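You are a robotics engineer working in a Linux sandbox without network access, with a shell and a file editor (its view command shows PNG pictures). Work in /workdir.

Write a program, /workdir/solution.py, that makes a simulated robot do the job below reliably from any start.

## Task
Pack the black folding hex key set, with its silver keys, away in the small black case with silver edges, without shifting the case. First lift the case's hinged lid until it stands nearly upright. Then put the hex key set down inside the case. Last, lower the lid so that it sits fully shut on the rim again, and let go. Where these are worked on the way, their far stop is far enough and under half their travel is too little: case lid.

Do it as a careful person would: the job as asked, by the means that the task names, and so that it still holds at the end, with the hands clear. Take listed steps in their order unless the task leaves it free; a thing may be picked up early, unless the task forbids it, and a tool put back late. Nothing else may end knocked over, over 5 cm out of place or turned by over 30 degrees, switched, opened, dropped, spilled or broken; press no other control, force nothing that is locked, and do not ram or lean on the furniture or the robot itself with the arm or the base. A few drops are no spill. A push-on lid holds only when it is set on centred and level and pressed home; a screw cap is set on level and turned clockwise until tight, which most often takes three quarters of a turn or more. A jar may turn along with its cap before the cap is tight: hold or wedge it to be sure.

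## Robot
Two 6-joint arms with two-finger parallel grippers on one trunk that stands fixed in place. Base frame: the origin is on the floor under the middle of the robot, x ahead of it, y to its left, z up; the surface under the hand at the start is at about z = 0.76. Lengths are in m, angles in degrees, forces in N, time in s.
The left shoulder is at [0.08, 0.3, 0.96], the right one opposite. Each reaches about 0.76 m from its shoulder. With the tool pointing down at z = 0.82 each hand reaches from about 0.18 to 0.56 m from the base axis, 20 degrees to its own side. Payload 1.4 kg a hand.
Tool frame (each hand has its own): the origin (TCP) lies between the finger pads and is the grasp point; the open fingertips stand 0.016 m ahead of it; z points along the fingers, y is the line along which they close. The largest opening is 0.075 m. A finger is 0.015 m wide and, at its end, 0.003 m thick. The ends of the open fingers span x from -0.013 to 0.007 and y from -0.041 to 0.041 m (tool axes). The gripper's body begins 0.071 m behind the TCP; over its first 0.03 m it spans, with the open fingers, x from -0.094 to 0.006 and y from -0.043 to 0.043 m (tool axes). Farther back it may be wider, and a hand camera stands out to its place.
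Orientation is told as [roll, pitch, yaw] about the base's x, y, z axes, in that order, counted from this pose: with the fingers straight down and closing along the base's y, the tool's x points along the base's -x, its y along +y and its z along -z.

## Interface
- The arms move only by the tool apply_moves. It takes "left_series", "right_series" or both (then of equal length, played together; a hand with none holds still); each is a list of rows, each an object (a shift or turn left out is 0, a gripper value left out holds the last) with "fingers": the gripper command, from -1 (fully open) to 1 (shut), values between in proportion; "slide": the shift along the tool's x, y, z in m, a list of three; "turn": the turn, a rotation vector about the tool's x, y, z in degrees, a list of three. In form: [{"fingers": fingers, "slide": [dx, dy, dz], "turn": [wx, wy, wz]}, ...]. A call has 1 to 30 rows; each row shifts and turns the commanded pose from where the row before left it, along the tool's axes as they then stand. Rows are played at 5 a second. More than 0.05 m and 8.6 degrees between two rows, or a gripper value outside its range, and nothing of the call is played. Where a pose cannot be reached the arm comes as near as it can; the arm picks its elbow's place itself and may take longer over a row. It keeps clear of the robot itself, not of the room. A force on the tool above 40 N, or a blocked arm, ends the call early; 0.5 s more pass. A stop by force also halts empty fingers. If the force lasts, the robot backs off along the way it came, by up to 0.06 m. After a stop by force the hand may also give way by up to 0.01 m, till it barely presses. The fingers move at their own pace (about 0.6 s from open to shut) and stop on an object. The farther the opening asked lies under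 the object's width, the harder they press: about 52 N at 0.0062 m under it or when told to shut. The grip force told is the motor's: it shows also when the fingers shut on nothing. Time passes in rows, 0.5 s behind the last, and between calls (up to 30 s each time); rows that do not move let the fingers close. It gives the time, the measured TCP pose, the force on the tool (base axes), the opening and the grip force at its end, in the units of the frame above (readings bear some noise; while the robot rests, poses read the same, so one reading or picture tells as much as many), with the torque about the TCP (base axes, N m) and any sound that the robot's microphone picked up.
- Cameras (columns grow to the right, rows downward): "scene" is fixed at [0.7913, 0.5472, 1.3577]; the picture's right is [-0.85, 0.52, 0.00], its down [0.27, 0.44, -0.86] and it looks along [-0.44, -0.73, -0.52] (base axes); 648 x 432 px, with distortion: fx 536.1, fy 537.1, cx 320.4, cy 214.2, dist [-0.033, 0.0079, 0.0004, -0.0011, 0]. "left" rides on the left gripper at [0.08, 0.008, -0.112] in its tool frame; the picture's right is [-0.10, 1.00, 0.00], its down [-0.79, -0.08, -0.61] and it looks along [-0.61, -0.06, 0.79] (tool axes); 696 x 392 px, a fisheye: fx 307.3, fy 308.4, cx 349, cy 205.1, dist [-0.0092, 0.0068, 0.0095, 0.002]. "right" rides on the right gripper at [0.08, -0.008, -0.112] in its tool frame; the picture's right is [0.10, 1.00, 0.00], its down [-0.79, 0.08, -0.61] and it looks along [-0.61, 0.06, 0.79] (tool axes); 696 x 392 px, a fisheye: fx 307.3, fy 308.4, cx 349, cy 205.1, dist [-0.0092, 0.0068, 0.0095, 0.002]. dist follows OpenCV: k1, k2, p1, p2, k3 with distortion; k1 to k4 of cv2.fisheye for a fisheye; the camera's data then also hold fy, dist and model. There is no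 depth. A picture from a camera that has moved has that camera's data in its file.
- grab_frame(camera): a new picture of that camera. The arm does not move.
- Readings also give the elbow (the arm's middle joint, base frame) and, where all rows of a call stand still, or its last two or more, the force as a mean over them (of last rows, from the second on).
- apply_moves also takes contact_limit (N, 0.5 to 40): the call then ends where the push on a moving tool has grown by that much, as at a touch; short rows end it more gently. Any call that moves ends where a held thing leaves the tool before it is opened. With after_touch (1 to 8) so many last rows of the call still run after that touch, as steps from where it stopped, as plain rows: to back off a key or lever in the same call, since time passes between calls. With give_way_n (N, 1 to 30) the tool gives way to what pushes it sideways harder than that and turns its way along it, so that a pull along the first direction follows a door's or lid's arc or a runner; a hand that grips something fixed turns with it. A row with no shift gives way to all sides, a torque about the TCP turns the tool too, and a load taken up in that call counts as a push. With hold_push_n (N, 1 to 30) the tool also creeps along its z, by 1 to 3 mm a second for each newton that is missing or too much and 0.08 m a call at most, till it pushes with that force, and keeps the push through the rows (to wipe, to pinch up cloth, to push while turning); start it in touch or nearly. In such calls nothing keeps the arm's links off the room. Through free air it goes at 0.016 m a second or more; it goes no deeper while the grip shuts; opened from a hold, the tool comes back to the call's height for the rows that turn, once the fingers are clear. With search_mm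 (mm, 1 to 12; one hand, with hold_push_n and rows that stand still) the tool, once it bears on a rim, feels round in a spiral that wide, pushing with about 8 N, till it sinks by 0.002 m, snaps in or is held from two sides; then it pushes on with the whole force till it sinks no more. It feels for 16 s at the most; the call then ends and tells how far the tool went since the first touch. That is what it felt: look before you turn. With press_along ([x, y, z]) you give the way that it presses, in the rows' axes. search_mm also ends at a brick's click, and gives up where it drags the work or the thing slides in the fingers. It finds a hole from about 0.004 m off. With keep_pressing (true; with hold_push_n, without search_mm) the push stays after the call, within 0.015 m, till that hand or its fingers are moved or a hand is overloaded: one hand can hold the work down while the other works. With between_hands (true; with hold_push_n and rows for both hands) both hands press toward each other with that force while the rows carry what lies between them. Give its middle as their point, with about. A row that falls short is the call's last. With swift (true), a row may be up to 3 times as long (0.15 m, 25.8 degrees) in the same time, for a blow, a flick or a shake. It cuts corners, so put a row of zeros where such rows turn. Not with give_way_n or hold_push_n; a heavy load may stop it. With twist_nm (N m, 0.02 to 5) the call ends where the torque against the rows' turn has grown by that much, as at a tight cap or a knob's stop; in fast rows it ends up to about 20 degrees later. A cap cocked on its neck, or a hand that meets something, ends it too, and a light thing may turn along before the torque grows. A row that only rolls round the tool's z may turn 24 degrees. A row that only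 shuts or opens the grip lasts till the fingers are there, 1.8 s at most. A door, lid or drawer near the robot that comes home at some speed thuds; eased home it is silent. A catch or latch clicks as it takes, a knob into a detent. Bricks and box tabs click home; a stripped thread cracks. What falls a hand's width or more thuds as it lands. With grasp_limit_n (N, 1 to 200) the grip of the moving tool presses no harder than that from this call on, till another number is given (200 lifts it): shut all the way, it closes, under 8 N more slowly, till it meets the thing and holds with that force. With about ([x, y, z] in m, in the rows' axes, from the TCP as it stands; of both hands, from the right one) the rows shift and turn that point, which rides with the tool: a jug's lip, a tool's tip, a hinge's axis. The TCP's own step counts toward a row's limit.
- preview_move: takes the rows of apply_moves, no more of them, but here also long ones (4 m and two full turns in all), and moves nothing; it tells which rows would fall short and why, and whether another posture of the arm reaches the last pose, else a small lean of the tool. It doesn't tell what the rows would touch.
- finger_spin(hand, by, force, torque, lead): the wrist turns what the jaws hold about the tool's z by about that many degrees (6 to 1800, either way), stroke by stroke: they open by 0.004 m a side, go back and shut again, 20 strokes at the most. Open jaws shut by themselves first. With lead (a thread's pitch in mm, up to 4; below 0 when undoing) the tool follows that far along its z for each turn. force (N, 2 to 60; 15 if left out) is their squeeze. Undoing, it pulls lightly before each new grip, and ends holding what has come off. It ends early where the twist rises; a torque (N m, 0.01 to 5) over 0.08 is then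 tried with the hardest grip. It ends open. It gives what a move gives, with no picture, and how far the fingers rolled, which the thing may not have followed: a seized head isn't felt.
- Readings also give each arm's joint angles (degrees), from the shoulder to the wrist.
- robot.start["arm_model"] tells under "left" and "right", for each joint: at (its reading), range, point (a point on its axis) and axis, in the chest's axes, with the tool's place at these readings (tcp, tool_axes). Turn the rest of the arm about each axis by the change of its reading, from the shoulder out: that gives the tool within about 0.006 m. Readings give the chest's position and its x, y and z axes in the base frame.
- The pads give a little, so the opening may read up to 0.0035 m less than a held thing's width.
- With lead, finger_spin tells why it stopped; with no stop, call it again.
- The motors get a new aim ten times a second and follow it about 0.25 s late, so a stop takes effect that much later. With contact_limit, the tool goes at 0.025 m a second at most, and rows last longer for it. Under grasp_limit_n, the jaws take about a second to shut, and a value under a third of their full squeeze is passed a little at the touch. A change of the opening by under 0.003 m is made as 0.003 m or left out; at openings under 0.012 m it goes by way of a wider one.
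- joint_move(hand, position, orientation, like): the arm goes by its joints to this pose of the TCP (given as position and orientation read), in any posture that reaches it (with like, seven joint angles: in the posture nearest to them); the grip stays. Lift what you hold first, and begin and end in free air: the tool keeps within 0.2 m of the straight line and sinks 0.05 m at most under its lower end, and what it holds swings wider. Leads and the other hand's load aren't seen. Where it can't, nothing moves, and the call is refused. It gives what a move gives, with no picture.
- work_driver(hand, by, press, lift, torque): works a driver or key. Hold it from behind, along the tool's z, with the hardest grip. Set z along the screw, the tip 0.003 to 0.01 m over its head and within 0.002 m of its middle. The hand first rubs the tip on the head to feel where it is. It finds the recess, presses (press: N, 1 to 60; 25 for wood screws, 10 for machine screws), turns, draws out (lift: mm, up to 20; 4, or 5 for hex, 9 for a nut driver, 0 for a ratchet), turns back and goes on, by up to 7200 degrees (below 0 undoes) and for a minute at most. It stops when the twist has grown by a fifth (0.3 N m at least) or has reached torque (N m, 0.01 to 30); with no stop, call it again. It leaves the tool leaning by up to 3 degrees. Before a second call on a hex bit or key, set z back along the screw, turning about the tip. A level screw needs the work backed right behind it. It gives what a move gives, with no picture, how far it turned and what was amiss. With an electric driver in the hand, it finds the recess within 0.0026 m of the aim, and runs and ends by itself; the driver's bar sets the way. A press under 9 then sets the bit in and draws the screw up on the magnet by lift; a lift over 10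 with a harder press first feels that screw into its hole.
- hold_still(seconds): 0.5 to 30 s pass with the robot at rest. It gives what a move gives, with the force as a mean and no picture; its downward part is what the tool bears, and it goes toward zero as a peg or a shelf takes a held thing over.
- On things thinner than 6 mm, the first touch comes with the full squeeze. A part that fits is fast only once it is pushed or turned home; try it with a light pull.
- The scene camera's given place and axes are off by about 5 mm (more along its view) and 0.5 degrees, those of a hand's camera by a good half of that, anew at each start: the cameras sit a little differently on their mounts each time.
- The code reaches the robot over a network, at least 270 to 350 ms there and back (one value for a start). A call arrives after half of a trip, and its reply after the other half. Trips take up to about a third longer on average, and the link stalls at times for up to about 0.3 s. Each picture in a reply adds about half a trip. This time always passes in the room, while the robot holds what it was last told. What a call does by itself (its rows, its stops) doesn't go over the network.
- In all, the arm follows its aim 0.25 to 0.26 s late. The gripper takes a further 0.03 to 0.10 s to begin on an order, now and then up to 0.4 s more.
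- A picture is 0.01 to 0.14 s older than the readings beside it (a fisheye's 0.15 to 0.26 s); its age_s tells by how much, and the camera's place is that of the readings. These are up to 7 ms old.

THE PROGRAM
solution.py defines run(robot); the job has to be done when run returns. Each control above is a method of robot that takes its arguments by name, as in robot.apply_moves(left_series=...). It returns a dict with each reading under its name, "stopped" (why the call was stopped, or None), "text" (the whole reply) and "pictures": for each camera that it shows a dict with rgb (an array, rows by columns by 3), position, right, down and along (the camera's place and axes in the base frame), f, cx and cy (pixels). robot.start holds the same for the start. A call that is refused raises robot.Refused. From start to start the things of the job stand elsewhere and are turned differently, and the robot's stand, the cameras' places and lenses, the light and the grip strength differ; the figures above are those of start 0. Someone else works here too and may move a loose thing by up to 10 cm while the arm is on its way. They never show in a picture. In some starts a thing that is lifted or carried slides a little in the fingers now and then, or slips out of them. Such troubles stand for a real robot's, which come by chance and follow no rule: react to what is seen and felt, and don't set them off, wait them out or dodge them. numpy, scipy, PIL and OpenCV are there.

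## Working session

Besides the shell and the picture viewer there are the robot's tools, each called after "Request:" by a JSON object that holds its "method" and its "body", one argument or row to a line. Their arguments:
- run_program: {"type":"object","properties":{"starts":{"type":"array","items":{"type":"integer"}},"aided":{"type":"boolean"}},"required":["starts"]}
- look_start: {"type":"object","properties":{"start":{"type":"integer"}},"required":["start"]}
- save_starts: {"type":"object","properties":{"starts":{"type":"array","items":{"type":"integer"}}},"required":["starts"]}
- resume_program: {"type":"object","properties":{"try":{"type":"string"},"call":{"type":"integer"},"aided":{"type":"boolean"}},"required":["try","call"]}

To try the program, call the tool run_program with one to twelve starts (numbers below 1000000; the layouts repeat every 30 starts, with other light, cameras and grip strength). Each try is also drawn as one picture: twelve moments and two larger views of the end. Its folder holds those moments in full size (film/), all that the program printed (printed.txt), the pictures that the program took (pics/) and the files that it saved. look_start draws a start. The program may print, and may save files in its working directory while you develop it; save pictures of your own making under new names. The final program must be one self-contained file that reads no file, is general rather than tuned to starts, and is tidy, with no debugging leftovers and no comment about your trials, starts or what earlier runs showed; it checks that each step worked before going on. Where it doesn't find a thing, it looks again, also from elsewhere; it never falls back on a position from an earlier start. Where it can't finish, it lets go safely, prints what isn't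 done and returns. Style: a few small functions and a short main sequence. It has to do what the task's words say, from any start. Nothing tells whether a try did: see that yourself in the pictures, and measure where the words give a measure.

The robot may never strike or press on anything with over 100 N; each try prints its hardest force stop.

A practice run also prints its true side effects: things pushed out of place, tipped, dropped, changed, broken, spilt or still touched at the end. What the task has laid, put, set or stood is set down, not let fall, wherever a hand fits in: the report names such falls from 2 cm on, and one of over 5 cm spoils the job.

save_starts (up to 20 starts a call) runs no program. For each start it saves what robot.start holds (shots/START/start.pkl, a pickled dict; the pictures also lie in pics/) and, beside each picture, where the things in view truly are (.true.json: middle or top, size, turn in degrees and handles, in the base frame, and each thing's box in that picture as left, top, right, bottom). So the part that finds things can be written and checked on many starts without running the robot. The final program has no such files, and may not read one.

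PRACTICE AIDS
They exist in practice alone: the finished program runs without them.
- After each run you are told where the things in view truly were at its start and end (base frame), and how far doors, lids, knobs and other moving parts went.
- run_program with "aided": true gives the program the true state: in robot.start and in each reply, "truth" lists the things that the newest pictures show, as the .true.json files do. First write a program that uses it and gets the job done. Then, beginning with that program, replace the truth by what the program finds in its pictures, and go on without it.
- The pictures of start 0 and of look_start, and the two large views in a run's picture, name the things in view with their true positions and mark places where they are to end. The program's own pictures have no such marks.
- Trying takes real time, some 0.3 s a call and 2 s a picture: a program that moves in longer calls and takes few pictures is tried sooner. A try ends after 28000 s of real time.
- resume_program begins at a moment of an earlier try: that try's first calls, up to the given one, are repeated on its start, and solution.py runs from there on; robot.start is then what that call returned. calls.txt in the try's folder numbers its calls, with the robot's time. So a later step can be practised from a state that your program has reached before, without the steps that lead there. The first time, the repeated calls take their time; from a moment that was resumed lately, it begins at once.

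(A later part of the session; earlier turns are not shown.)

```bash
cd /workdir; cat dev/p2.py
```

```text
# ---------------------------------------------------------------- the arms
# Joints are base, shoulder, elbow (0 when stretched), wrist pitch, wrist yaw and roll.

SHOULDER, UPPER, FORE, LINK, HAND, OFFSET = 0.96, 0.264, 0.2522, 0.074, 0.1663, 0.044
LOWEST, HIGHEST = np.array([[-100, -60, 12, -84, -84, -113], [100, 110, 140, 84, 84, 113]])
PARKED = np.array([0, -50, 116, 40, 0, 0.0])
SAG = np.array([0, 0.7, -0.7, 1.6, 0, 0])
WIDE, EMPTY = 0.075, 0.012
SEEN = 0.47  # the least score of a fit that is believed


def to_joints(root, T):
    """The joint angles for tool poses. Beyond the arm's reach the elbow's angle is negative."""
    x, z = T[..., :3, 0], T[..., :3, 2]
    w = T[..., :3, 3] - OFFSET * x - HAND * z - root
    out = unit(w * [1, 1, 0])
    pitch = np.arctan2(-z[..., 2], (z * out).sum(-1))
    r, h = (w * out).sum(-1) - LINK * np.cos(pitch) - 0.02, w[..., 2] + LINK * np.sin(pitch)
    stretch = (r * r + h * h - UPPER ** 2 - FORE ** 2) / (2 * UPPER * FORE)
    elbow = np.arccos(np.clip(stretch, -1, 1)) - over(stretch - 1)
    shoulder = np.arctan2(r, h) - np.arctan2(FORE * np.sin(elbow), UPPER + FORE * np.cos(elbow))
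    down = -np.sin(pitch)[..., None] * out - np.cos(pitch)[..., None] * Z
    yaw = np.arcsin(np.clip((z * np.cross(Z, out)).sum(-1), -1, 1))
    roll = np.arctan2((x * np.cross(z, down)).sum(-1), (x * down).sum(-1))
    wrist = pitch - shoulder - elbow + np.radians(76.24)
    return np.degrees(np.stack([np.arctan2(w[..., 1], w[..., 0]), shoulder, elbow, wrist, yaw, roll], -1))


def to_pose(root, q):
    base, shoulder, elbow, pitch, yaw, roll = np.moveaxis(q, -1, 0)
    return (frame(rot(Z, base), root) @ frame(rot(Y, shoulder), 0.02 * X) @ frame(rot(Y, elbow), UPPER * Z)
            @ frame(rot(Y, pitch + 13.76), FORE * Z) @ frame(rot(X, -yaw), LINK * Z) @ frame(rot(Z, roll)) @ shift([OFFSET, 0, HAND]))


def sunk(height):
    """A cost for parts of the arm that come down toward the other things on the top."""
    return np.interp(height - CLUTTER, [-0.06, -0.01, 0.01, 0.035], [3.2, 2.6, 0.6, 0])


def strain(q):
    """A cost that is small for easy postures with the wrist well up, and 10 or more beyond the joints' limits or with the wrist at the stand."""
    wrist = UPPER * np.exp(1j * np.radians(q[..., 1])) + FORE * np.exp(1j * np.radians(q[..., 1] + q[..., 2]))
    at_stand = 100 * over(np.minimum(0.18 - wrist.imag * np.cos(np.radians(q[..., 0])), -wrist.real))
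    beyond = (over(LOWEST - q) + over(q - HIGHEST)).sum(-1) + at_stand
    near = (over(1 - np.minimum(q - LOWEST, HIGHEST - q) / [9, 9, 25, 9, 9, 9]) ** 2).sum(-1)
    return near + 0.2 * (q[..., 4] / 90) ** 2 + sunk(SHOULDER + wrist.real - 0.035) + 10 * (beyond > 0) + beyond


def stick(q):
    """By how many degrees friction holds each joint back; the shoulder's grows as the arm reaches out."""
    return np.array([0.19, min(0.4 + 0.011 * abs(q[1]), 0.92), 0.42, 0.28, 0.3, 0.25])


def shut_hand():
    """Points on the shut fingers, the gripper's body, its motor and its camera, in the tool's frame."""
    fingers = [(x, s * np.interp(-z, [-0.016, 0.015, 0.052], [0.003, 0.007, 0.021]), z)
               for z in np.linspace(0.016, -0.062, 10) for x in np.linspace(0.007, z - 0.024, 2 + int((0.02 - z) / 0.025)) for s in (-1, 1)]
    body = grid(np.linspace(-0.094, 0.006, 5), np.linspace(-0.043, 0.043, 5), (-0.071, -0.1))
    body = body[(np.abs(body[:, 0] + 0.044) > 0.04) | (np.abs(body[:, 1]) > 0.04)]
    motor = np.concatenate(rot(Z, np.arange(0, 360, 45))[:, None] @ grid([0.033], [0], (-0.125, -0.155, -0.19))[..., None])[..., 0] - OFFSET * X
    return np.r_[fingers, body, motor, grid((0.063, 0.105), (-0.025, 0.025), (-0.1, -0.145)), grid((0.02, 0.04), [0], [-0.12])]


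SHUT_HAND, FINGER_POINTS = shut_hand(), 64  # so many of its points lie on the fingers


def hand_points(gap):
    on_fingers = np.arange(len(SHUT_HAND))[:, None] < FINGER_POINTS
    return SHUT_HAND + np.multiply.outer(gap / 2, np.sign(SHUT_HAND) * Y * on_fingers)


def finger(s):
    tip = grid((0.0073, -0.0042), (-s * 0.0004, s * 0.0022), [0.0131])
    middle = grid((0.0078, -0.033), (s * 0.0008, s * 0.0069), [-0.015])
    return [Solid(BLACK, tip, middle), Solid(BLACK, middle, grid((0.0085, -0.075), (s * 0.0008, s * 0.0216), [-0.052]))]


FINGERS = {s: finger(s) for s in (-1, 1)}
FINGER_MASKS = {s: [Solid(HIDDEN, grid((0.01, -0.012), (-s * 0.003, s * 0.006), [0.018]), grid((0.01, -0.09), (-s * 0.003, s * 0.024), (-0.052, -0.07)))]
                for s in (-1, 1)}
BODY_MASK = [Solid(HIDDEN, grid((-0.1, 0.012), (-0.07, 0.07), (-0.2, -0.045)))]
KEYS_MASK = [Solid(HIDDEN, grid((-0.051, 0.051), (-0.019, 0.019), (-0.003, 0.03)))]
KEYS_POINTS = np.r_[grid(np.linspace(-0.046, 0.046, 9), (-0.0155, 0.0155), (0, 0.019)), [(-0.009, 0.01, 0.033), (-0.03, -0.01, 0.026)]]


class Hand:
    """One arm. It keeps what its camera has shown of its errors: the camera's mount and the wrist joints' offsets."""

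    def __init__(self, robot, name):
        self.robot, self.name, self.side = robot, name, 1 if name == 'left' else -1
        self.root = np.array(robot.start['chest position']) + [0.06, 0.3 * self.side, 0]
        self.signs, self.zeros = np.array([-self.side, 1, 1, 1, self.side, -self.side]), np.array([0, 0, 13.76, 0, 90, 0])
        self.note(robot.start)
        self.aim, self.bias = self.read, 0  # the commanded joint angles, and what they must lie off the wanted ones
        self.home = self.looked_from = self.read
        self.offsets, self.play_left = SAG, np.array([2.6, 1.5, 4])
        self.mount = inv(to_pose(self.root, self.read)) @ Picture(robot.start['pictures'][name]).pose
        self.given_mount, self.mount_score = self.mount, 0.4
        self.shut = False  # whether the fingers have been told to shut
        self.load, self.rest = None, None  # while the hex key set is held: its pose in the tool's frame, and the tool's to lay it down
        self.way_out = []  # the poses through which it draws back from its present work

    def note(self, reply):
        self.read = (np.delete(reply[self.name + '_joint angles'], 2) - self.zeros) * self.signs
        self.gap = reply[self.name + '_finger_gap']

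    def foot(self, offsets):
        """The arm's root as it goes with these offsets: in the home posture the tool's place is read rightly."""
        return self.root + (to_pose(self.root, self.home) - to_pose(self.root, self.home + offsets))[..., :3, 3]

    def pose(self, q=None, more=0):
        return to_pose(self.foot(self.offsets + more), (self.read if q is None else q) + self.offsets + more)

    def joints(self, T):
        return to_joints(self.foot(self.offsets), T) - self.offsets

    def points(self):
        own = hand_points(self.gap)
        return own if self.load is None else np.r_[own, place(self.load, KEYS_POINTS)]

    def check(self, reply, moved=False):
        self.note(reply)
        if reply['stopped'] or moved and 'short by' in reply['text']:
            self.aim, self.bias = self.read, 0
            raise Setback(reply['stopped'] or 'the arm fell short')
        if self.load is not None and self.gap < EMPTY:
            raise Setback('the hex key set has slipped out')

    def play(self, rows, **options):
        for i in range(0, len(rows), 30):
            self.check(self.robot.apply_moves(**{self.name + '_series': rows[i:i + 30]}, **options), 'slide' in rows[0])

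    def grip(self, gap, force=200):
        if abs(gap - self.gap) > 0.002:
            self.shut = gap == 0
            self.play([{'fingers': 1 - 2 * gap / WIDE}], grasp_limit_n=force)

    def jump(self, q):
        """Goes by the robot's own joint move, which also makes the commanded pose known exactly; else by rows."""
        T = to_pose(self.root, q)
        angles = Rotation.from_matrix(T[:3, :3] @ rot(Y, 180)).as_euler('xyz', degrees=True)
        like = np.insert(q * self.signs + self.zeros, 2, 0)
        try:
            self.check(self.robot.joint_move(hand=self.name, position=T[:3, 3].tolist(), orientation=angles.tolist(), like=like.tolist()), True)
            self.aim, self.bias = q, 0
        except self.robot.Refused:
            self.follow([q], 0.02)

    def follow(self, path, pace):
        """Moves through these joint angles, commanding each joint ahead by what its friction holds it back."""
        aims, last, way, rows = [self.aim], self.read, 0, []
        for q in path:
            way = np.clip(way + (q - last) / 0.2, -1, 1)
            count = int(max(norm((self.pose(q) - self.pose(last))[:3, 3]) / pace, norm(q - last) / (200 * pace))) + 1
            aims += list(np.linspace(last, q, count + 1)[1:] + way * stick(q) + self.bias)
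            last = q
        poses = to_pose(self.root, np.array(aims))
        for step in inv(poses[:-1]) @ poses[1:]:
            turn = turn_of(step[:3, :3])
            count = int(max(norm(step[:3, 3]) / 0.049, norm(turn) / 8.5)) + 1
            rows += [{'slide': (step[:3, 3] @ rot(turn, k / count) / count).tolist(), 'turn': (turn / count).tolist()} for k in range(count)]
        self.play(rows)
        self.aim, self.bias = aims[-1], np.clip(self.bias + 0.6 * (last - self.read), -2, 2)

    def move(self, T, pace=0.006, tries=1):
        """Moves straight to a pose; with more tries, corrects what is left, content with less each time."""
        for k in range(tries):
            now = self.pose()
            share = np.linspace(0, 1, int(norm((T - now)[:3, 3]) / 0.02) + 2)[1:]
            poses = frame(rot(turn_of(T[:3, :3] @ now[:3, :3].T), share) @ now[:3, :3], now[:3, 3] + np.outer(share, (T - now)[:3, 3]))
            self.follow(np.clip(self.joints(poses), LOWEST - 2, HIGHEST + 2), pace)
            if norm((T - self.pose())[:3, 3]) < 0.0017 * (k + 1):
                return

    def picture(self):
        """A picture at rest, with the camera's pose corrected. Open fingers in it show how the camera sits on its mount."""
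        self.check(self.robot.hold_still(seconds=1))
        pic = Picture(self.robot.grab_frame(camera=self.name)['pictures'][self.name])

        def fingers(x):
            T = pic.pose @ inv(self.given_mount) @ shift(x)
            return [(FINGERS[s], T @ shift(s * WIDE / 2 * Y)) for s in (-1, 1)] + [(BODY_MASK, T)]

        if self.gap > WIDE - 0.002:
            score, x, _ = fit(pic, fingers, np.zeros(3), [0.003] * 3, np.zeros(3), (14, 10, 7, 5, 3, 2))
            if score > self.mount_score:
                self.mount_score, self.mount = score, shift(-x) @ self.given_mount
        pic.pose = self.pose() @ self.mount
        return pic

    def mask(self, with_load=True):
        T = self.pose()
        own = [(FINGER_MASKS[s], T @ shift(s * self.gap / 2 * Y)) for s in (-1, 1)] + [(BODY_MASK, T)]
        return own + ([(KEYS_MASK, T @ self.load)] if with_load and self.load is not None else [])

    def look(self, thing, doubt, angles, others=()):
        """Measures a thing that lies about where it is thought to; gives the fit's score, None if it is out of view."""
        pic, wrist, change = self.picture(), np.eye(6)[3:], min(norm(self.read - self.looked_from) / 80, 1)
        doubt, play = doubt + 0.002 * change, np.hypot(self.play_left, 0.3 + 0.5 * change)
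        model = thing.model(lambda v: self.pose() @ inv(self.pose(more=v @ wrist)), self.mask() + list(others))
        results = []
        for yaw, angle in grid(thing.yaw + np.array([0, 180] if thing.only_spotted else [0]), angles):
            prior = np.r_[thing.place[:2], TABLE, yaw, 0, 0, 0, angle]
            sigma = np.r_[doubt, doubt, 0.003, 100 * doubt + 0.5, play, 80 * doubt * thing.angle_doubt * (len(angles) > 1 or angle > 0)]
            edges, tries = Outline(pic, model(prior), 80), RANDOM.normal(prior, 1.8 * sigma, (5000, 8))
            if edges.size >= 30:
                starts = [prior] + peaks(edges.contrast(model(tries), 3, 8), tries, sigma + 1e-6, 5)
                results.append(best_fit(pic, model, prior, sigma * [1.5, 1.5, 1, 1, 1, 1, 1, 1], starts))
        if not results:
            return None
        trust = 0.0003 if thing.only_spotted else 0.001
        score, x, left = max(results, key=lambda result: result[0] - trust * min(abs(result[1][7] - thing.angle), 50))
        if score > SEEN:
            thing.place, thing.yaw, thing.angle, thing.only_spotted = x[:3], x[3], x[7], False
            self.offsets, self.play_left, self.looked_from = self.offsets + x[4:7] @ wrist, left[4:7], self.read
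        return score

    def look_at_load(self):
        """Measures how the hex key set sits between the fingers."""
        pic, T, mask = self.picture(), self.pose(), self.mask(with_load=False)

        def load(x):
            return shift(x[..., :3]) @ about(rot(x[..., 3:]), 0.007 * Z) @ self.load

        def model(x):
            return [(KEYS, T @ load(x))] + mask

        starts = grid((-0.006, 0, 0.006), [0], [0], [0], (-24, -12, 0, 12, 24), [0])
        score, x, _ = best_fit(pic, model, np.zeros(6), [0.006, 0.0007, 0.004, 1.5, 12, 1], starts)
        if score > 0.35:
            self.load = load(x)
```

```bash
cd /workdir; cat dev/p3.py
```

```text
# ---------------------------------------------------------------- plans

OPEN, SHUT = 86.0, -3.0
PINCH_GAP, PICK_GAP, RELEASE_GAP = 0.034, 0.05, 0.039
RAISED = shift(0.04 * Z)
GRASPS = np.array([[-0.037, -55, -1, -22, -25], [0.037, 55, 1, 22, 25]])
PLACINGS = np.array([[-90, -50, -180, -0.03, -0.02], [270, 50, 180, 0.03, 0.02]])
NO_PLAN = 10
PINCH_FORCE = 4.5  # light enough for the tab to turn between the fingers


def clearance(case, points, angle):
    """How far points are from the case and its lid; negative inside them."""
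    gaps = []
    for T, low, high in ((case.pose, 0, RIM), (case.pose @ hinged(angle), RIM, LID_TOP)):
        back = inv(T @ shift((low + high) / 2 * Z))[:3]
        d = np.abs(back[:, :3] @ points.reshape(-1, 3).T + back[:, 3:]) - np.c_[[*HALF, (high - low) / 2]]
        gaps.append(np.sqrt((over(d) ** 2).sum(0)) + np.minimum(d.max(0), 0))
    return np.minimum(*gaps).reshape(points.shape[:-1])


def lift_needed(case, points, margin, outside):
    """How far points, in the open case's frame, must be raised to be reached straight from above with this margin."""
    u, v = np.abs(points[..., 0]) - HALF[0], points[..., 1]
    wall = np.maximum(u, np.abs(v) - HALF[1])
    level = np.where(wall < -0.004 - margin, FLOOR, np.where(wall < 0.002 + margin, RIM + margin, outside))
    lid = (u < 0.002 + margin) & (v > HINGE[1] - 0.08 * np.cos(np.radians(case.angle)) - margin) & (v < 0.06 + margin)
    return (np.where(lid, 0.172 + margin, level) - points[..., 2]).max(-1)


def over_case(case, points, margin):
    return (np.abs(place(inv(case.pose), points)[..., :2]) < HALF + margin).all(-1)


def stand_gap(points):
    return np.maximum(points[..., 0] - 0.185, points[..., 2] - 0.895)


def room(case, points):
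    """How far points are from each of the things that a travelling hand must keep clear of."""
    return np.stack([clearance(case, points, case.angle), points[..., 2] - CLUTTER, stand_gap(points), SIDES - np.abs(points[..., 1])])


def lowness(points):
    """A cost for hand points that come down among the other things on the top, or near the robot's stand."""
    lowest = points[..., 2].min(-1)
    return sunk(lowest) + 2000 * over(TABLE + 0.02 - lowest) + 2000 * over(0.025 - stand_gap(points).min(-1))


def pointing(hand, target, heading, pitch, roll):
    """Tool axes for a heading that is counted from the line from the arm's base to the target."""
    way = target - hand.root
    return rot(Z, np.degrees(np.arctan2(way[1], way[0])) + heading) @ rot(Y, 90 + pitch) @ rot(Z, roll)


def plan_path(hand, goal, case):
    """Joint angles that lead to the goal through free air: at either end the arm is raised as little as will do."""
    lifts = grid(*[(0, 5, 10, 16, 25, 38)] * 2, (0, 0.7, 1.2, -0.5))
    up = np.outer(lifts[:, 2], [0, 0, 1, 0, 0, 0]) - [0, 1, 0, 0, 0, 0]
    corners = [hand.read + 0 * up, hand.read + lifts[:, :1] * up, goal + lifts[:, 1:2] * up, goal + 0 * up]
    paths = np.concatenate([np.linspace(a, b, n, axis=1) for a, b, n in zip(corners, corners[1:], (12, 30, 12))], 1)
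    at = place(hand.pose(paths), hand.points())
    free = room(case, at)
    wanted = np.minimum(*(free[:, :, [i]] + 0.5 * norm(at - at[:, [i]], axis=-1) for i in (0, -1))).clip(max=0.04)
    tight = [2000, 1000, 500, 500] @ over(wanted - free - 0.002).max((2, 3))
    best = (tight + 5 * strain(paths[:, 11:-11]).max(1) + lifts[:, :2].sum(1) / 8).argmin()
    return [corner[best] for corner, lift in zip(corners[1:3], lifts[best]) if lift] + [goal]


class Top:
    """The bench top as a picture shows it: where its wood is bare, but for the hex key set, and where it ends."""
    CELLS = grid(np.arange(200) * 0.004, np.arange(200) * 0.004 - 0.4, [TABLE])

    def __init__(self, pic, keys):
        red, warm = pic.planes
        plain = cv2.erode(red, np.ones((2, 2))) > 0.72 * cv2.medianBlur(red.astype(np.uint8), 21)
        bare = pic.shows(pic.wood * plain * (warm > 0.5 * np.quantile(warm, 0.97)), self.CELLS)
        own = pic.covered(self.CELLS, [(KEYS_MASK, keys.pose @ shift(0.005 * k)) for k in (X, -X, Y, -Y)])
        self.spaces = 0.004 * distance_transform_edt((bare | own).reshape(200, 200))
        inner = self.CELLS[self.spaces.ravel() > min(0.035, self.spaces.max() / 2)]
        self.edges = ConvexHull(np.r_[inner, [keys.place]][:, :2]).equations

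    def space(self, points):
        """How far points are from anything but bare wood."""
        return map_coordinates(self.spaces, np.moveaxis((points - self.CELLS[0])[..., :2] / 0.004, -1, 0), order=1)

    def level(self, points):
        """How far above the top a hand must stay at these points."""
        return np.interp(self.space(points), [0.015, 0.035], [CLUTTER + 0.012 - TABLE, 0.04])

    def outside(self, points):
        """How far points are beyond the inner part of the top."""
        return over((points[..., :2] @ self.edges[:, :2].T + self.edges[:, 2]).max(-1))


def plan_view(hand, thing, case, top, near):
    """Joint angles, close to those near, from which the hand's camera has the whole thing in view.

    An open lid is seen partly from its side, which tells its angle. What the hand holds is kept out of the way and over the top.
    """
    middle, points = thing.place + (thing.height + 0.0003 * thing.angle * (thing is case)) * Z, hand.points()
    best = 0.16 + thing.size * 0.75 + 0.0005 * thing.angle * (thing is case)

    def pose(x):
        R = pointing(hand, middle, *x[..., :3].T)
        sight = unit(np.sign(x[..., 4:]) * (hand.load is not None) * 0.55 * Y + [-0.29, 0, 0.96])
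        return frame(R, middle - (R @ (hand.mount[:3, 3] + x[..., 3:4] * sight)[..., None])[..., 0])

    def cost(x):
        q, at = hand.joints(pose(x)), place(pose(x), points)
        sight = np.abs(unit(place(pose(x), hand.mount[:3, 3])[:, 0] - middle) @ (case.pose @ hinged(case.angle))[:3, :3])
        poor = 15 * (x[:, 3] - best) + (over(55 - x[:, 1]) / 20) ** 2 + 15 * over(sight[:, 2] - 0.8 + 0.002 * case.angle) * (thing is case)
        if hand.load is not None:
            poor += 80 * top.outside(pose(x)[:, :3, 3])
        elif thing is case and len(case.angles) > 1:
            poor += 12 * over(0.5 - sight[:, 0])
        return strain(q) + 300 * over(0.04 - room(case, at).min((0, -1))) + poor + (norm(q - near, axis=1) / 70) ** 2

    return hand.joints(pose(cheapest(cost, [-60, 25, -100, best, -1], [60, 88, 100, best + 0.15, 1], 2000)[1]))


class LidWork:
    """A way to turn the lid: a point of the fingertips stays on a point of the lid, while the hand turns by a share of the lid's angle.

    The fingers pinch the tab by its sides, from the front or, to draw it, from behind the hinge; or, shut, they hook the tab
    from below, lift the lid's underside or push its top. The numbers are the hand's heading, pitch and roll, that share,
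    which corner of the fingertips touches, and where along the lid or how far the fingers reach past the tab.
    """
    RANGES = {'pinch': ([-8, -30, 0, -0.5, -1, 0], [8, 88, 0, 1, 1, 0]),
              'draw': ([-8, -88, 0, -0.5, -1, 0], [8, -30, 0, 1, 1, 0.009]),
              'hook': ([-85, -5, -113, -0.3, -1, 0], [85, 60, 113, 0.7, 1, 0]),
              'lift': ([-85, -15, -113, -0.3, -1, -0.045], [85, 85, 113, 0.7, 1, 0.045]),
              'push': ([-85, 0, -113, -0.3, -1, -0.058], [85, 90, 113, 0.7, 1, 0.058])}
    SPOTS = {'pinch': [-0.04, -0.04, 0.1105], 'draw': [-0.04, -0.04, 0.1105], 'hook': [-0.04, -0.04, 0.097],
             'lift': [0, -0.025, 0.088], 'push': [0, -0.024, 0.113]}
    OUTWARD = {'pinch': [0, -0.5, 0.7], 'hook': [0, -1, -0.2], 'lift': [0, -1, -0.3], 'push': [0, 0, 1.5]}

    def __init__(self, kind, hand, case, start, goal):
        self.kind, self.hand, self.case, self.start, self.goal = kind, hand, case, start, goal
        self.gap = PINCH_GAP if kind in ('pinch', 'draw') else 0
        self.cost, self.numbers = cheapest(self.costs, *self.RANGES[kind], 1000)
        self.numbers[4] = np.copysign(1, self.numbers[4])

    def adjust(self):
        """Fits the plan to the newest measure of the case."""
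        self.start = self.case.angle
        self.cost, self.numbers = cheapest(self.costs, *around(self.numbers, *self.RANGES[self.kind]), 300)

    def contact(self, x):
        """The tool's axes at the start and the point of the fingertips."""
        if self.gap:
            R = rot(Z, self.case.yaw + x[..., 0]) @ rot(X, x[..., 1]) @ rot(Y, 180) @ rot(Z, np.where(x[..., 4] < 0, -90, 90))
            return R, [0.0045, 0, 0.013] - x[..., 5:] * Z
        return pointing(self.hand, self.case.place, *x[..., :3].T), np.where(x[..., 4:5] < 0, [-0.0055, 0, 0.0135], [0.0045, 0, 0.0135])

    def pose(self, angle, away=0.0, x=None):
        """The tool's pose at an angle of the lid, drawn back from the contact by a distance.

        Pushing the lid toward the hinge would tip the light case: so a pinched tab is led a little outside its arc,
        and lifting fingers keep away from the upright lid's edge.
        """
        x = self.numbers if x is None else x
        (R, tip), lid = self.contact(x), self.case.pose @ hinged(angle)
        R = rot(-lid[:3, 0], x[..., 3] * (angle - self.start)) @ R
        slack = 0.0012 * min(abs(angle - self.start) / 6, 1) * (self.gap > 0 and angle > 15)
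        inward = 0.008 * np.sin(np.radians(angle)) ** 2 * (self.kind == 'lift')
        spot = place(lid, self.SPOTS[self.kind] + x[..., 5:] * X * (self.gap == 0) + (inward - slack) * Y).reshape(x.shape[:-1] + (3,))
        back = unit(R @ [-1, 0, -0.3] if self.kind == 'draw' else lid[:3, :3] @ self.OUTWARD[self.kind] - R[..., 2])
        return frame(R, spot - (R @ tip[..., None])[..., 0] + away * back)

    def progress(self):
        """The lid's angle that goes with where the hand is."""
        angles = np.arange(-6, 95.0)
        return angles[np.argmin([norm((self.pose(a) - self.hand.pose())[:3, 3]) for a in angles])]

    def costs(self, x):
        points, first, last = hand_points(self.gap), over(self.start), over(self.goal)
        wanted = np.minimum(0.12 * norm(points - self.contact(x)[1][..., None, :], axis=-1) - 0.004, 0.008)
        costs = []
        for angle, away in [(first, 0.04), (first, 0.02), (last, 0.035)] + [(a, 0) for a in np.linspace(first, last, 5)]:
            T = self.pose(angle, away, x)
            at, axes = place(T, points), (self.case.pose @ hinged(angle))[:3, :3].T @ T[:, :3, :3]
            clash = over(wanted - clearance(self.case, at, angle)).max(-1)
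            costs.append(strain(self.hand.joints(T)) + lowness(at) + 2000 * clash + self.awkward(axes, x))
        turning = 2 * (1 - x[:, 3]) ** 2 if self.kind == 'draw' and self.start > 20 else 0.3 * x[:, 3] ** 2
        return np.max(costs, 0) + 0.5 * np.mean(costs, 0) + turning + 0.3 * (x[:, 5] / 0.05) ** 2

    def awkward(self, axes, x):
        """How badly the tool's axes, given in the lid's frame, suit the contact."""
        if self.gap:
            corner = unit(axes[:, :, 0] + axes[:, :, 2]) @ unit(Y - Z)
            cost = 1 + 1.2 * (1 - corner) ** 2 + 100 * over(0.1 - corner) + 0.5 * (x[:, 0] / 8) ** 2
            if self.kind == 'draw':
                return cost + 20 * over(axes[:, 1, 2] - 0.1) + 100 * (0.009 - x[:, 5]) + (self.start > 20)
            return cost + 3 * (self.goal > 60) + (x[:, 0] / 3) ** 2
        if self.kind == 'hook':
            return 1.6 + 10 * over(-axes[:, 2, 2] - 0.1) ** 2 + 10 * over(-axes[:, 2, 0] - 0.1) ** 2 + 3 * over(0.6 - axes[:, 1, 2])
        return (4 if self.kind == 'lift' else 2) * over(0.6 - axes[:, 2, 2] * (1 if self.kind == 'lift' else -1)) ** 2


def plan_lid(hands, case, goal, tried):
    """The first stroke of the easiest way to turn the lid to the goal in one or two; ways tried again and again give place."""
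    def strokes(start, end):
        suits = {'pinch': end > 20, 'draw': start < end, 'hook': start < end < 60, 'lift': 15 < start < end, 'push': end < start}
        return [LidWork(kind, hand, case, start, end) for kind in suits if suits[kind] for hand in hands]

    half = 0.55 * goal + 0.45 * case.angle
    rest = min(work.cost for work in strokes(half, goal)) + 0.5
    works = [work for work in strokes(case.angle, goal) + strokes(case.angle, half) if work.cost < 1.5 * NO_PLAN]
    return min(works, default=None, key=lambda work: work.cost + rest * (work.goal != goal) + over(tried.count((work.kind, work.hand)) - 1))


def pick_gap(x):
    return PICK_GAP + 0.0009 * np.abs(x[..., 4]) - 0.0004 * np.abs(x[..., 3])


def grasp(x):
    """The tool as it holds the hex key set, its fingertips just clear of the top.

    The numbers are the place along the set, the tilt toward an end and which way round the hand is; then its lean to one
    side and its twist, which the set follows as the fingers shut.
    """
    R = rot(Y, 180 + x[..., 1]) @ rot(Z, np.where(x[..., 2] < 0, 180, 0))
    tilt, lean = np.radians(np.abs(x[..., 1:2])), np.radians(np.abs(x[..., 3:4]))
    height = 0.0012 + 0.009 * np.cos(tilt) + 0.008 * np.sin(tilt) + (pick_gap(x)[..., None] / 2 + 0.002) * np.sin(lean)
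    return frame(R, x[..., :1] * X + height * Z - R @ [-0.001, 0, 0.007])


def pick_pose(lying, x):
    return lying @ about(rot(Z, x[..., 4]) @ rot(X, x[..., 3]), KEYS_MIDDLE + x[..., :1] * X) @ grasp(x)


def backed(T, height):
    """The tool drawn back along its fingers till it stands so much higher."""
    return T @ shift(height / T[..., 2, 2:3] * Z)


def held(roll, x):
    """The pose of the hex key set in the tool's frame, once the fingers have shut on it."""
    return inv(grasp(x)) @ rolled(roll)


def grasp_cost(x):
    """A cost for grasps that are askew, and so may miss, or that bring the fingers or the gripper's body too near the top."""
    heights = place(pick_pose(np.eye(4), x), hand_points(pick_gap(x)))[..., 2]
    body, askew = heights[..., FINGER_POINTS:].min(-1), (x[..., 3] / 7) ** 2 + over(np.abs(x[..., 3]) - 12) + (x[..., 4] / 8) ** 2
    return 2000 * (over(-heights.min(-1)) + over(0.012 - body)) + 60 * over(0.035 - body) + askew + 0.3 * (x[..., 0] / 0.035) ** 2


def pick_cost(hand, case, lying, x, height=0.05):
    """A cost for the way down to a grasp from this height, and up again with the set, past the case."""
    T = pick_pose(lying, x)
    way = np.stack([backed(T, share * height) for share in (0, 0.5, 1)])
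    at = place(way[::2], hand_points(pick_gap(x)))
    own = np.minimum(clearance(case, at, case.angle), stand_gap(at) - 0.008).min((0, -1))
    carried = clearance(case, place(way @ inv(T) @ lying, KEYS_POINTS), case.angle).min(-1)
    tight = over(np.maximum(0.012 - own, np.minimum(carried[0], 0.012) - carried.min(0)))
    q = hand.joints(way[::2])
    stretched = 5 * (over(26 - q[..., 2]) / 14) ** 2  # a stretched arm cannot be led finely
    return (strain(q) + np.minimum(stretched, 5)).max(0) + 500 * tight + 5000 * over(tight - 0.009)


def placing(case, top, load, x):
    """The tool when the set is as deep in the case as it gets, the tool over the rim before that, and what it costs.

    The numbers are the set's heading, slope and roll, and where its middle is in the case. It must come to lie flat:
    so it is not left leaning on a wall, and neither the rim nor a finger that lies under it sends it tumbling.
    """
    lying = frame(rot(Z, x[:, 0]) @ rot(Y, x[:, 1]) @ rot(X, x[:, 2]), x[:, 3:5] @ [X, Y]) @ shift(-KEYS_MIDDLE)
    T = lying @ inv(load)
    keys, own = place(lying, KEYS_POINTS), place(T, hand_points(RELEASE_GAP))
    alone = np.array([lift_needed(case, keys, margin, 0.2) for margin in (0.004, 0.008)])
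    beside = top.level(place(case.pose, own))
    tight, easy = np.maximum(alone, [lift_needed(case, own, margin, beside) for margin in (0.003, 0.007)])
    lowest, askew = keys[np.arange(len(x)), keys[..., 2].argmin(1)], np.abs(np.sin(np.radians(x[:, 0])))
    fall, free_fall = tight - FLOOR - 0.01, tight + lowest[:, 2] - FLOOR
    space = HALF[0] - 0.004 + lowest[:, 0] * np.sign(lying[:, 0, 0] * x[:, 1])
    leaning = 200 * over(0.09 - space) + 8 * over(askew - 0.15) + 60 * over(askew - 0.33)
    tumbling = 5 * over(np.abs(T[:, 2, 1]) * np.hypot(x[:, 1], 20) + 110 * free_fall - 21)
    grazing = [200, 40] @ np.minimum(alone + lowest[:, 2] - FLOOR, 0.09) + 25 * np.minimum(easy - tight, 0.04)
    cost = 60 * fall + 40 * free_fall + 200 * over(fall - 0.04) + leaning + tumbling + grazing
    down, above = (case.pose @ shift(lift[:, None] * Z) @ T for lift in (tight, np.maximum(tight, RIM + 0.012 - lowest[:, 2])))
    return down, above, cost + 0.4 * (x[:, 2] / 90) ** 2 + lowness(place(down, hand_points(RELEASE_GAP)[FINGER_POINTS:]))


def placing_cost(hand, case, top, load, x):
    down, above, cost = placing(case, top, load, x)
    return cost + np.maximum(strain(hand.joints(down)), strain(hand.joints(RAISED @ above)))


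def best_hand(hands, cost, *bounds):
    """The least cost(hand, numbers), its numbers and its hand."""
    return min(((*cheapest(lambda x: cost(hand, x), *bounds), hand) for hand in hands), key=lambda plan: plan[0])


def plan_pick(hands, keys, case, top):
    """The cost, the numbers and the hand of the grasp from which the set can best be put into the case."""
    def cost(hand, x):
        return grasp_cost(x) + pick_cost(hand, case, keys.pose, x) + placing_cost(hand, case, top, held(keys.angle, x), x[:, 5:])

    return best_hand(hands, cost, *np.c_[GRASPS * [1, 1, 1, 1, 0], PLACINGS], 40000)


def plan_regrasp(hands, keys, case, top):
    """How to lay the set on a bare place from which it is best put into the case: the whole cost, the hand, the grasp and the place."""
    def lying(x):
        return frame(rot(Z, x[..., 7]), keys.place + x[..., 5:7] @ [X, Y])

    def packing(hand, x):
        return grasp_cost(x) + placing_cost(hand, case, top, held(keys.angle, x), x[:, 5:])

    def moving(hand, x):
        free = top.space(place(lying(x), KEYS_POINTS)).min(-1)
        there = pick_cost(hand, case, lying(x), x[:, :5] * [1, 1, 1, 0, 0]) + pick_cost(second, case, lying(x), wanted)
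        return grasp_cost(x) + pick_cost(hand, case, keys.pose, x) + there + 1000 * over(0.04 - free) + 30 * over(0.07 - free) + 5 * norm(x[:, 5:7], axis=1)

    last_cost, wanted, second = best_hand(hands, packing, *np.c_[GRASPS * [1, 0.8, 1, 0, 0], PLACINGS], 40000)
    first_cost, x, first = best_hand(hands, moving, *np.c_[GRASPS, np.outer([-1, 1], [0.25, 0.4, 180])], 30000)
    return first_cost + last_cost, first, x, lying(x)
```

```bash
cd /workdir; cat dev/p4.py; cat dev/d1.py; cat dev/build.py
```

```text
# ---------------------------------------------------------------- the job

LID_ANGLES = [0, 12, 25, 40, 55, 70, 84]
ROLLS = [0, 90, -90, 180]
WIDTHS = {roll: (0.015, 0.027) if roll % 180 else (0.027, 0.035) for roll in ROLLS}  # of the hex key set between the fingers
AWKWARD, HOPELESS = 16, 65  # costs of putting the set in: a better grasp is sought above the first, and needed above the second


class Bench:
    """The two hands and the two things, with the ways to get about and to look for them."""

    def __init__(self, robot):
        self.robot, self.hands = robot, [Hand(robot, name) for name in ('left', 'right')]
        self.case = Thing('case', lambda T, a: [(BODY, T), (LID, T @ hinged(a))], 0.135, 0.055, 5)
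        self.keys = Thing('hex key set', lambda T, a: [(KEYS, T @ rolled(a))], 0.05, 0.01, 0)
        self.top = None
        self.tried, self.alarms = [], 0  # in the present step: the strokes begun, and the close looks that failed
        self.released = False  # whether the hex key set has left the fingers over the case

    @property
    def carrier(self):
        return next((hand for hand in self.hands if hand.load is not None), None)

    def steer(self, hand, goal):
        if norm(hand.aim - goal) > 0.1:
            for corner in [goal] if self.case.place is None else plan_path(hand, goal, self.case):
                hand.jump(corner)

    def park(self, but=None):
        for hand in self.hands:
            if hand is not but:
                self.steer(hand, PARKED)

    def travel(self, hand, goal):
        """Takes a hand to joint angles, once the other one is out of the way."""
        self.park(but=hand)
        self.steer(hand, goal)

    def hiding(self, thing, margin=0.004):
        """What stands in the way of a look at a thing."""
        if thing is self.case:
            return []
        parts = ((0, RIM, 0), (RIM - margin, LID_TOP, self.case.angle))
        return [([slab(HIDDEN, (low, high + margin), margin)], self.case.pose @ hinged(angle)) for low, high, angle in parts]

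    def scene(self):
        self.park(but=self.carrier)
        return Picture(self.robot.grab_frame(camera='scene')['pictures']['scene'])

    def views(self):
        """Pictures to search, with their doubt and mask: of the whole scene, then of the hands' cameras from several places."""
        yield self.scene(), 0.5, self.carrier.mask() if self.carrier else []
        for shoulder, elbow, pitch in ((-5, 95, 45), (20, 65, 50)):
            for heading in (45, 20):
                for hand in self.hands:
                    self.travel(hand, np.array([-hand.side * heading, shoulder, elbow, pitch, 0, 0]))
                    yield hand.picture(), 3, hand.mask()

    def spot(self, thing, views):
        """Searches view after view till a thing is seen. With each further view, less is asked of the best sighting so far."""
        sightings = []
        for k, (pic, doubt, mask) in enumerate(views):
            sightings += [thing.search(pic, angle, doubt, mask + self.hiding(thing, 0.012)) for angle in thing.angles]
            score, x = max(sightings, key=lambda sighting: sighting[0])
            if score > (0.55 if thing is self.case else 0.68) - 0.02 * k:
                thing.place, thing.yaw, thing.angle, thing.only_spotted = x[:3], x[3], x[7], True
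                return True
        return False

    def find(self, thing):
        if not self.spot(thing, self.views()):
            raise NotFound(f'the {thing.name} was not found')

    def measure(self, hand, thing, near):
        """Takes a hand's camera to a thing and gives the score of that look."""
        if hand.load is None and near is not None:
            hand.grip(WIDE)
        self.travel(hand, plan_view(hand, thing, self.case, self.top, hand.read if near is None else hand.joints(near)))
        return hand.look(thing, 0.012, thing.angles if hand.load is None else [thing.angle], self.hiding(thing)) or 0

    def survey(self, hand, thing, near=None):
        """Measures a thing; if it has gone from its place, finds it anew and has the step start again."""
        yaw = thing.yaw
        if self.measure(hand, thing, near) < SEEN:
            if thing.only_spotted:
                thing.refuted.append(thing.place)
            if not self.spot(thing, [(hand.picture(), 2, hand.mask())]):
                self.find(thing)
            raise Setback(f'the {thing.name} was not where it had been')
        if abs(thing.yaw - yaw) > 90:
            raise Setback(f'the {thing.name} stands the other way round')

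    def confirm(self, hand, thing):
        """Measures a thing once more from close by. Less is asked of such a look each time that it has sent the hand back."""
        score = hand.look(thing, 0.003, [thing.angle], self.hiding(thing))
        if score is not None and score < SEEN - 0.12 * self.alarms:
            self.alarms += 1
            raise Setback(f'the {thing.name} was not clearly seen from close by')

    def recover(self):
        """Notes a lost load, frees the fingers and draws the hands back from their work."""
        for hand in self.hands:
            if hand.load is not None:
                hand.note(self.robot.hold_still(seconds=1))
            if hand.load is not None and (hand.gap < EMPTY or not hand.shut):
                self.released = over_case(self.case, place(hand.pose() @ hand.load, KEYS_MIDDLE), 0.01)[0]
                hand.load, self.keys.angles = None, ROLLS
            if hand.load is None and hand.shut and hand.gap > EMPTY:
                hand.grip(min(hand.gap + 0.014, WIDE))
            while hand.way_out:
                hand.move(hand.way_out.pop(), 0.01)


def find_things(bench):
    """Finds both things. Once a close look has borne the hex key set out, notes where other things lie that must not be taken for it."""
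    case, keys = bench.case, bench.keys
    for thing in case, keys:
        if thing.place is None:
            bench.find(thing)
    bench.survey(min(bench.hands, key=lambda hand: norm(hand.root - keys.place)), keys)
    pic, both = bench.scene(), bench.hiding(keys, 0.012) + [(KEYS_MASK, keys.pose @ shift(0.012 * k)) for k in (X, -X, Y, -Y)]
    bench.top = Top(pic, keys)
    keys.may_be = lambda at: on_top(at) & ~over_case(case, at, 0.01) & (pic.covered(at, both) | ~pic.shows(pic.wood == 0, at))
    return True


def swing(work):
    """Carries the lid along its arc in steps, each one aimed a little beyond where the hand has got to. A drawn lid trails the hand."""
    case, hand, goal = work.case, work.hand, work.goal + 4 * (work.kind == 'draw')
    for _ in range(int(abs(goal - case.angle) / 6) + 5):
        angle = case.angle + np.clip(goal - case.angle, -6, 6)
        hand.way_out = [work.pose(angle, 0.035)]
        hand.move(work.pose(angle), 0.003)
        case.angle = over(work.progress())
        if abs(goal - case.angle) < 1.5:
            return


def turn_lid(bench, goal, tolerance):
    """Turns the lid toward the goal in one stroke; tells whether it is then seen to be there."""
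    case = bench.case
    work = plan_lid(bench.hands, case, goal, bench.tried)
    if work is None:
        bench.find(case)
        raise Setback('the lid is out of reach')
    hand, tolerance = work.hand, tolerance * (1 + 0.15 * len(bench.tried))
    bench.tried.append((work.kind, hand))
    bench.survey(hand, case, work.pose(case.angle))
    if abs(case.angle - work.start) > 10:
        return abs(case.angle - over(goal)) < tolerance
    work = LidWork(work.kind, hand, case, case.angle, work.goal)
    if work.cost > 1.5 * NO_PLAN:
        raise Setback('the lid is out of reach')
    hand.grip(work.gap)
    bench.travel(hand, hand.joints(work.pose(case.angle, 0.04)))
    hand.way_out = [hand.pose()]
    for away in (0.025, 0.013):
        hand.move(work.pose(case.angle, away))
        bench.confirm(hand, case)
        work.adjust()
    hand.move(work.pose(case.angle, 0.007), 0.004, tries=2)
    hand.move(work.pose(case.angle, -0.003 if work.kind == 'draw' and case.angle < 20 else -0.001), 0.003)
    case.angles = LID_ANGLES
    if work.gap:
        hand.grip(0, force=PINCH_FORCE)
        if not 0.016 < hand.gap < 0.024:
            raise Setback('the fingers missed the tab')
    swing(work)
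    bench.recover()
    bench.survey(hand, case)
    return abs(case.angle - over(goal)) < tolerance


def take_keys(bench, hand, x):
    """Takes the hex key set up with this grasp."""
    case, keys = bench.case, bench.keys

    def above(height):
        return backed(pick_pose(keys.pose, x), height)

    if strain(hand.joints(above(0.01))) > NO_PLAN or pick_cost(hand, case, keys.pose, x) > 1.7 * NO_PLAN:
        raise Setback('the hex key set is out of reach')
    beside_case = clearance(case, place(keys.pose, KEYS_POINTS), case.angle).min() < 0.03
    hand.grip(pick_gap(x))
    bench.travel(hand, hand.joints(above(0.1 if beside_case and pick_cost(hand, case, keys.pose, x, 0.1) < NO_PLAN else 0.05)))
    hand.way_out = [hand.pose()]
    for height in (0.04, 0.025, 0):
        bench.confirm(hand, keys)
        hand.move(above(height), 0.004, tries=2 if height else 4)
    hand.grip(0)
    rolls = [roll for roll, (low, high) in WIDTHS.items() if low < hand.gap < high]
    if keys.angle not in rolls:
        hand.grip(pick_gap(x))
        keys.angles, keys.only_spotted = rolls or ROLLS, True
        raise Setback('the fingers did not shut on the hex key set as it was seen')
    hand.load, hand.rest, keys.place = held(keys.angle, x), hand.pose(), None
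    bench.recover()


def lay_back(bench):
    """Sets what a hand holds down on the top, at its resting place."""
    if hand := bench.carrier:
        bench.travel(hand, hand.joints(backed(hand.rest, 0.045)))
        hand.way_out = [hand.pose()]
        hand.move(hand.rest, 0.004, tries=3)
        hand.grip(PICK_GAP)
        hand.load = None
        bench.recover()


def lay_handy(bench, cost_now):
    """Moves the hex key set to a bare place from which it goes much better into the case; tells whether there was one."""
    case, keys = bench.case, bench.keys
    cost, hand, x, lying = plan_regrasp(bench.hands, keys, case, Top(bench.scene(), keys))
    if cost_now - cost < min(0.4 * cost_now, 10):
        return False
    bench.survey(hand, keys, pick_pose(keys.pose, x))
    lying[2, 3] = keys.place[2]
    take_keys(bench, hand, x)
    hand.rest = lying @ grasp(x)
    lay_back(bench)
    return True


def pick_keys(bench):
    """Takes the hex key set up with the hand and the grasp that suit the case best; or first lays it more handily."""
    case, keys = bench.case, bench.keys
    if keys.place is None:
        bench.find(keys)
    cost, x, hand = plan_pick(bench.hands, keys, case, bench.top)
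    if cost < AWKWARD or not lay_handy(bench, cost):
        bench.survey(hand, keys, pick_pose(keys.pose, x))
        take_keys(bench, hand, plan_pick([hand], keys, case, bench.top)[1])


def lower_keys(bench, hand):
    """Lowers the held set as deep into the case as the hand gets, and lets go."""
    case = bench.case

    def plan(bounds):
        hand.look_at_load()
        cost, x = cheapest(lambda x: placing_cost(hand, case, bench.top, hand.load, x), *bounds, 10000)
        down, above, _ = placing(case, bench.top, hand.load, x[None])
        if cost > HOPELESS or strain(hand.joints(np.r_[down, above])).max() > NO_PLAN:
            bench.recover()
            lay_back(bench)
            raise Setback('the set cannot be put in as it is held')
        return x, down[0], above[0]

    x, down, above = plan(PLACINGS)
    bench.survey(hand, case, above)
    x, down, above = plan(PLACINGS)
    bench.travel(hand, hand.joints(RAISED @ above))
    for height in 0.035, 0.015, 0:
        hand.way_out = [RAISED @ above]
        hand.move(shift(height * Z) @ above, tries=2)
        bench.confirm(hand, case)
        x, down, above = plan(around(x, *PLACINGS))
    hand.way_out = [RAISED @ above, above]
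    for share in 0, 0.5, 1:
        hand.move(above + share * (down - above), 0.004, tries=2)
    hand.grip(RELEASE_GAP)
    hand.load, bench.keys.angles, bench.released = None, ROLLS, True
    bench.recover()


def lies_outside(bench):
    """Whether the hex key set is seen on the top: in the whole scene, and then clearly from close by."""
    keys = bench.keys
    if not bench.spot(keys, [next(bench.views())]):
        return False
    _, x, hand = plan_pick(bench.hands, keys, bench.case, bench.top)
    return bench.measure(hand, keys, pick_pose(keys.pose, x)) > 0.58


def put_keys(bench):
    """Does the next thing toward having the hex key set in the case; tells whether it is in."""
    if bench.released:
        bench.released = not lies_outside(bench)
        return bench.released
    if bench.case.angle < OPEN - 12:
        lay_back(bench)
        turn_lid(bench, OPEN, 4)
    elif bench.carrier:
        lower_keys(bench, bench.carrier)
    else:
        pick_keys(bench)
    return False


def clear_hands(bench):
    lay_back(bench)
    bench.park()
    return True


def attempt(bench, task, tries, step, *arguments):
    """Repeats a step until it has been seen to work; tells whether it has."""
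    bench.tried, bench.alarms = [], 0
    while tries:
        tries -= 1
        try:
            bench.recover()
            if step(bench, *arguments):
                return True
        except Setback as setback:
            print(f'{task}: {setback}')
            if isinstance(setback, NotFound):
                tries //= 3
    return False


STEPS = [('finding the things', 12, find_things), ('opening the lid', 10, turn_lid, OPEN, 4),
         ('putting the hex key set in', 30, put_keys), ('shutting the lid', 10, turn_lid, SHUT, 2.5)]


def run(robot):
    bench, steps = Bench(robot), list(STEPS)
    while steps and attempt(bench, *steps[0]):
        steps.pop(0)
    if not attempt(bench, 'clearing the hands', 5, clear_hands):
        steps.append(('clearing the hands',))
    if steps:
        print('not done:', ', '.join(step[0] for step in steps))

# ======== debugging wrapper
import pickle, time, traceback
np.set_printoptions(suppress=True,linewidth=200,formatter={'float':lambda v:f'{v:.1f}'})
VIEWS=[];LAST={};FIRST={};LOG=open('log.txt','w')
def log(*a):
    print(f"[{LAST.get('n',0)}]",*a,file=LOG,flush=True)
def draw(pic,scene,size=400,gamma=0.6,span=3,text=''):
    e=Outline(pic,scene)
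    if len(e.plane)<2:
        im=cv2.resize(pic.data['rgb'][:,:,::-1].copy(),(size,size));cv2.putText(im,text,(4,14),0,0.5,(255,255,0),1);return im
    uv,normal=e.pixels(scene);off,clear=e.offsets(uv,normal,span)
    m=(uv.min(0)+uv.max(0))/2;S=min(size*0.75/np.ptp(uv,axis=0).max(),5)
    M=np.array([[S,0,size/2-m[0]*S],[0,S,size/2-m[1]*S]])
    im=cv2.warpAffine(pic.data['rgb'][:,:,::-1].copy(),M,(size,size),flags=cv2.INTER_CUBIC)
    im=(255*(im/255.)**gamma).astype(np.uint8)
    for a,o,c in zip(uv*S+M[:,2],off,clear): cv2.circle(im,tuple(int(round(v)) for v in a),1,(0,255,0) if c>0.5 and abs(o)<1.2 else (255,0,0),-1)
    cv2.putText(im,text,(4,14),0,0.5,(255,255,0),1)
    return im
def sheet():
    ims=list(VIEWS)
    while len(ims)%6: ims.append(ims[0]*0)
    cv2.imwrite('views.png',np.vstack([np.hstack(ims[i:i+6]) for i in range(0,len(ims),6)]))
def tr(n): return LAST.get('truth',{}).get(n)
def state():
    c,l,k=tr('instrument case'),tr('case lid'),tr('folding hex key set')
    if not c or not l: return ''
    f=FIRST.setdefault('c',c)
    s=f"lid {l['now']:.0f} case {((np.array(c['centre'])-f['centre'])*1000@rot(Z,f['yaw']))} y{c['yaw']-f['yaw']:.0f}"
    if k: s+=f" hex {((np.array(k['centre'])-c['centre'])*1000@rot(Z,c['yaw']))+[0,0,45]} y{(k['yaw']-c['yaw']+180)%360-180:.0f} t{k['tilt']}"
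    return s
class Spy:
    def __init__(self,robot): self.r=robot;self.start=robot.start;self.Refused=robot.Refused
    def __getattr__(self,n):
        def f(**k):
            try: r=getattr(self.r,n)(**k)
            except self.Refused as e: LAST['n']=LAST.get('n',0)+1;log('REFUSED',n,e);raise
            LAST['n']=LAST.get('n',0)+1
            if 'truth' in r: LAST.setdefault('truth',{}).update({t['name']:t for t in r['truth']})
            if n!='grab_frame': LAST['reply']=r
            else: LAST['pic']=r['pictures'][k['camera']]
            if r.get('stopped'): log('STOP',r['stopped'])
            if 'short' in r.get('text','') or 'sound' in r.get('text','').lower(): log('TEXT',[l for l in r['text'].split('\n') if 'short' in l or 'sound' in l.lower()])
            return r
        return f
_best_fit=best_fit;FITS=[]
def best_fit(pic,model,*a,**k):
    r=_best_fit(pic,model,*a,**k);FITS.append((r[0],r[1],pic,model(r[1]),a[0]));return r
def shown(tag):
    if not FITS: log(tag,'out of view',state());return
    q,x,pic,model,prior=max(FITS,key=lambda f:f[0]);others=sorted((round(f[0],2) for f in FITS),reverse=True)[1:2];FITS.clear()
    VIEWS.append(draw(pic,model,320,text=f"{LAST['n']} {tag} {q:.2f}"))
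    d=(x-prior)*([1e3]*3+[1]*(len(x)-3))
    log(tag,f'q{q:.2f}',d,f'a{x[-1]:.1f}' if len(x)==8 else '',state())
def wrap(cls,name,after):
    old=getattr(cls,name)
    def new(self,*a,**k):
        r=old(self,*a,**k);after(self,r,*a,**k);return r
    setattr(cls,name,new)
LOOKS=[];_look=Hand.look
def _keep(h,t,d,angles,others=()):
    rec=dict(hand={k:np.copy(v) if isinstance(v,np.ndarray) else v for k,v in vars(h).items() if k not in('robot','way_out')},thing=(t.name,t.place.copy(),t.yaw,t.angle),doubt=d,angles=list(angles),others=[T for _,T in others])
    r=_look(h,t,d,angles,others);rec.update(n=LAST['n'],data={k:v for k,v in LAST['pic'].items() if k!='rgb'},truth=dict(LAST.get('truth',{})),score=r,after=(t.place.copy(),t.yaw,t.angle));LOOKS.append(rec);return r
Hand.look=_keep
wrap(Hand,'look',lambda h,r,t,d,*a,**k:shown(f'{h.name[0]} {t.name[:4]} {d*1000:.0f}'))
wrap(Hand,'look_at_load',lambda h,r:shown(f'{h.name[0]} load'))
wrap(Hand,'grip',lambda h,r,g,**k:log(h.name[0],'grip',g,k,'->',h.gap,state()))
wrap(Hand,'move',lambda h,r,T,*a,**k:log('  move',(h.pose()-T)[:3,3]*1000,f'{h.gap*1000:.1f}',np.array(LAST['reply'][h.name+'_force']),state()))
wrap(Bench,'travel',lambda b,r,h,q:log(h.name[0],'travel',q.round(),(h.read-q).round(1),f'OUT {b.top.outside(h.pose()[:3,3])*1e3:.0f}' if h.load is not None else ''))
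def _searched(t,r,pic,angle,doubt,mask):
    log('search',t.name,angle,f'q{r[0]:.2f}',None if r[1] is None else r[1]*[1e3,1e3,1e3,1,1,1,1,1])
    if r[1] is not None: VIEWS.append(draw(pic,t.model(lambda v:about(rot(v),pic.eye),mask)(r[1]),320,text=f"{LAST['n']} search {r[0]:.2f}"))
wrap(Thing,'search',_searched)
_plan_lid=plan_lid
def plan_lid(*a):
    w=_plan_lid(*a)
    if w: log('plan',w.kind,w.hand.name,f'{w.cost:.1f}',w.goal,w.numbers*[1,1,1,1,1,1e3])
    return w
_plan_pick=plan_pick
def plan_pick(h,k,c,t):
    r=_plan_pick(h,k,c,t);log('pickplan',r[2].name,f'{r[0]:.1f}',r[1]*[1e3,1,1,1,1,1,1,1,1e3,1e3]);return r
_plan_regrasp=plan_regrasp
def plan_regrasp(*a):
    r=_plan_regrasp(*a);log('regrasp',f'{r[0]:.1f}',r[1].name,r[2]*[1e3,1,1,1,1,1e3,1e3,1]);return r
_placing=placing
def placing(case,top,load,x):
    r=_placing(case,top,load,x)
    if len(x)==1:
        L=inv(case.pose)@r[0][0]@load;s=f"{x[0]*[1,1,1,1e3,1e3]} low {place(L,KEYS_POINTS)[:,2].min()*1e3:.0f} mid {place(L,KEYS_MIDDLE)[0]*1e3}"
        if LAST.get('pl')!=s: log('placing',s);LAST['pl']=s
    return r
JL=[]
def _jl(kind):
    def f(h,r,*a,**k): JL.append((h.name,kind,h.aim.copy(),h.read.copy(),np.array(a[0][-1] if kind=='f' else a[0]),np.r_[LAST['reply'][h.name+'_force'],LAST['reply'][h.name+'_wrist_torque']],h.gap,h.load is not None))
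    return f
wrap(Hand,'follow',_jl('f'));wrap(Hand,'jump',_jl('j'))
_print=print
def print(*a,**k):
    if 'file' not in k: log('SAY',*a)
    if 'file' in k or 'not done' in str(a[0]) or 'Trace' in str(a[0]) or 'File' in str(a[0]): _print(*a,**k)
_run=run
def run(robot):
    try: _run(Spy(robot))
    except Exception: print(traceback.format_exc()[-600:])
    log('end',state());sheet();pickle.dump(JL,open('joints.pkl','wb'));pickle.dump(LOOKS,open('looks.pkl','wb'))
import sys,re
out=''
for f in sys.argv[1:]:
    out+=re.sub(r'^from (vis|models|find|arm|plan|core) import \*\n','',open('/workdir/dev/'+f+'.py').read(),flags=re.M)+'\n'
open('/workdir/solution.py','w').write(out)
```

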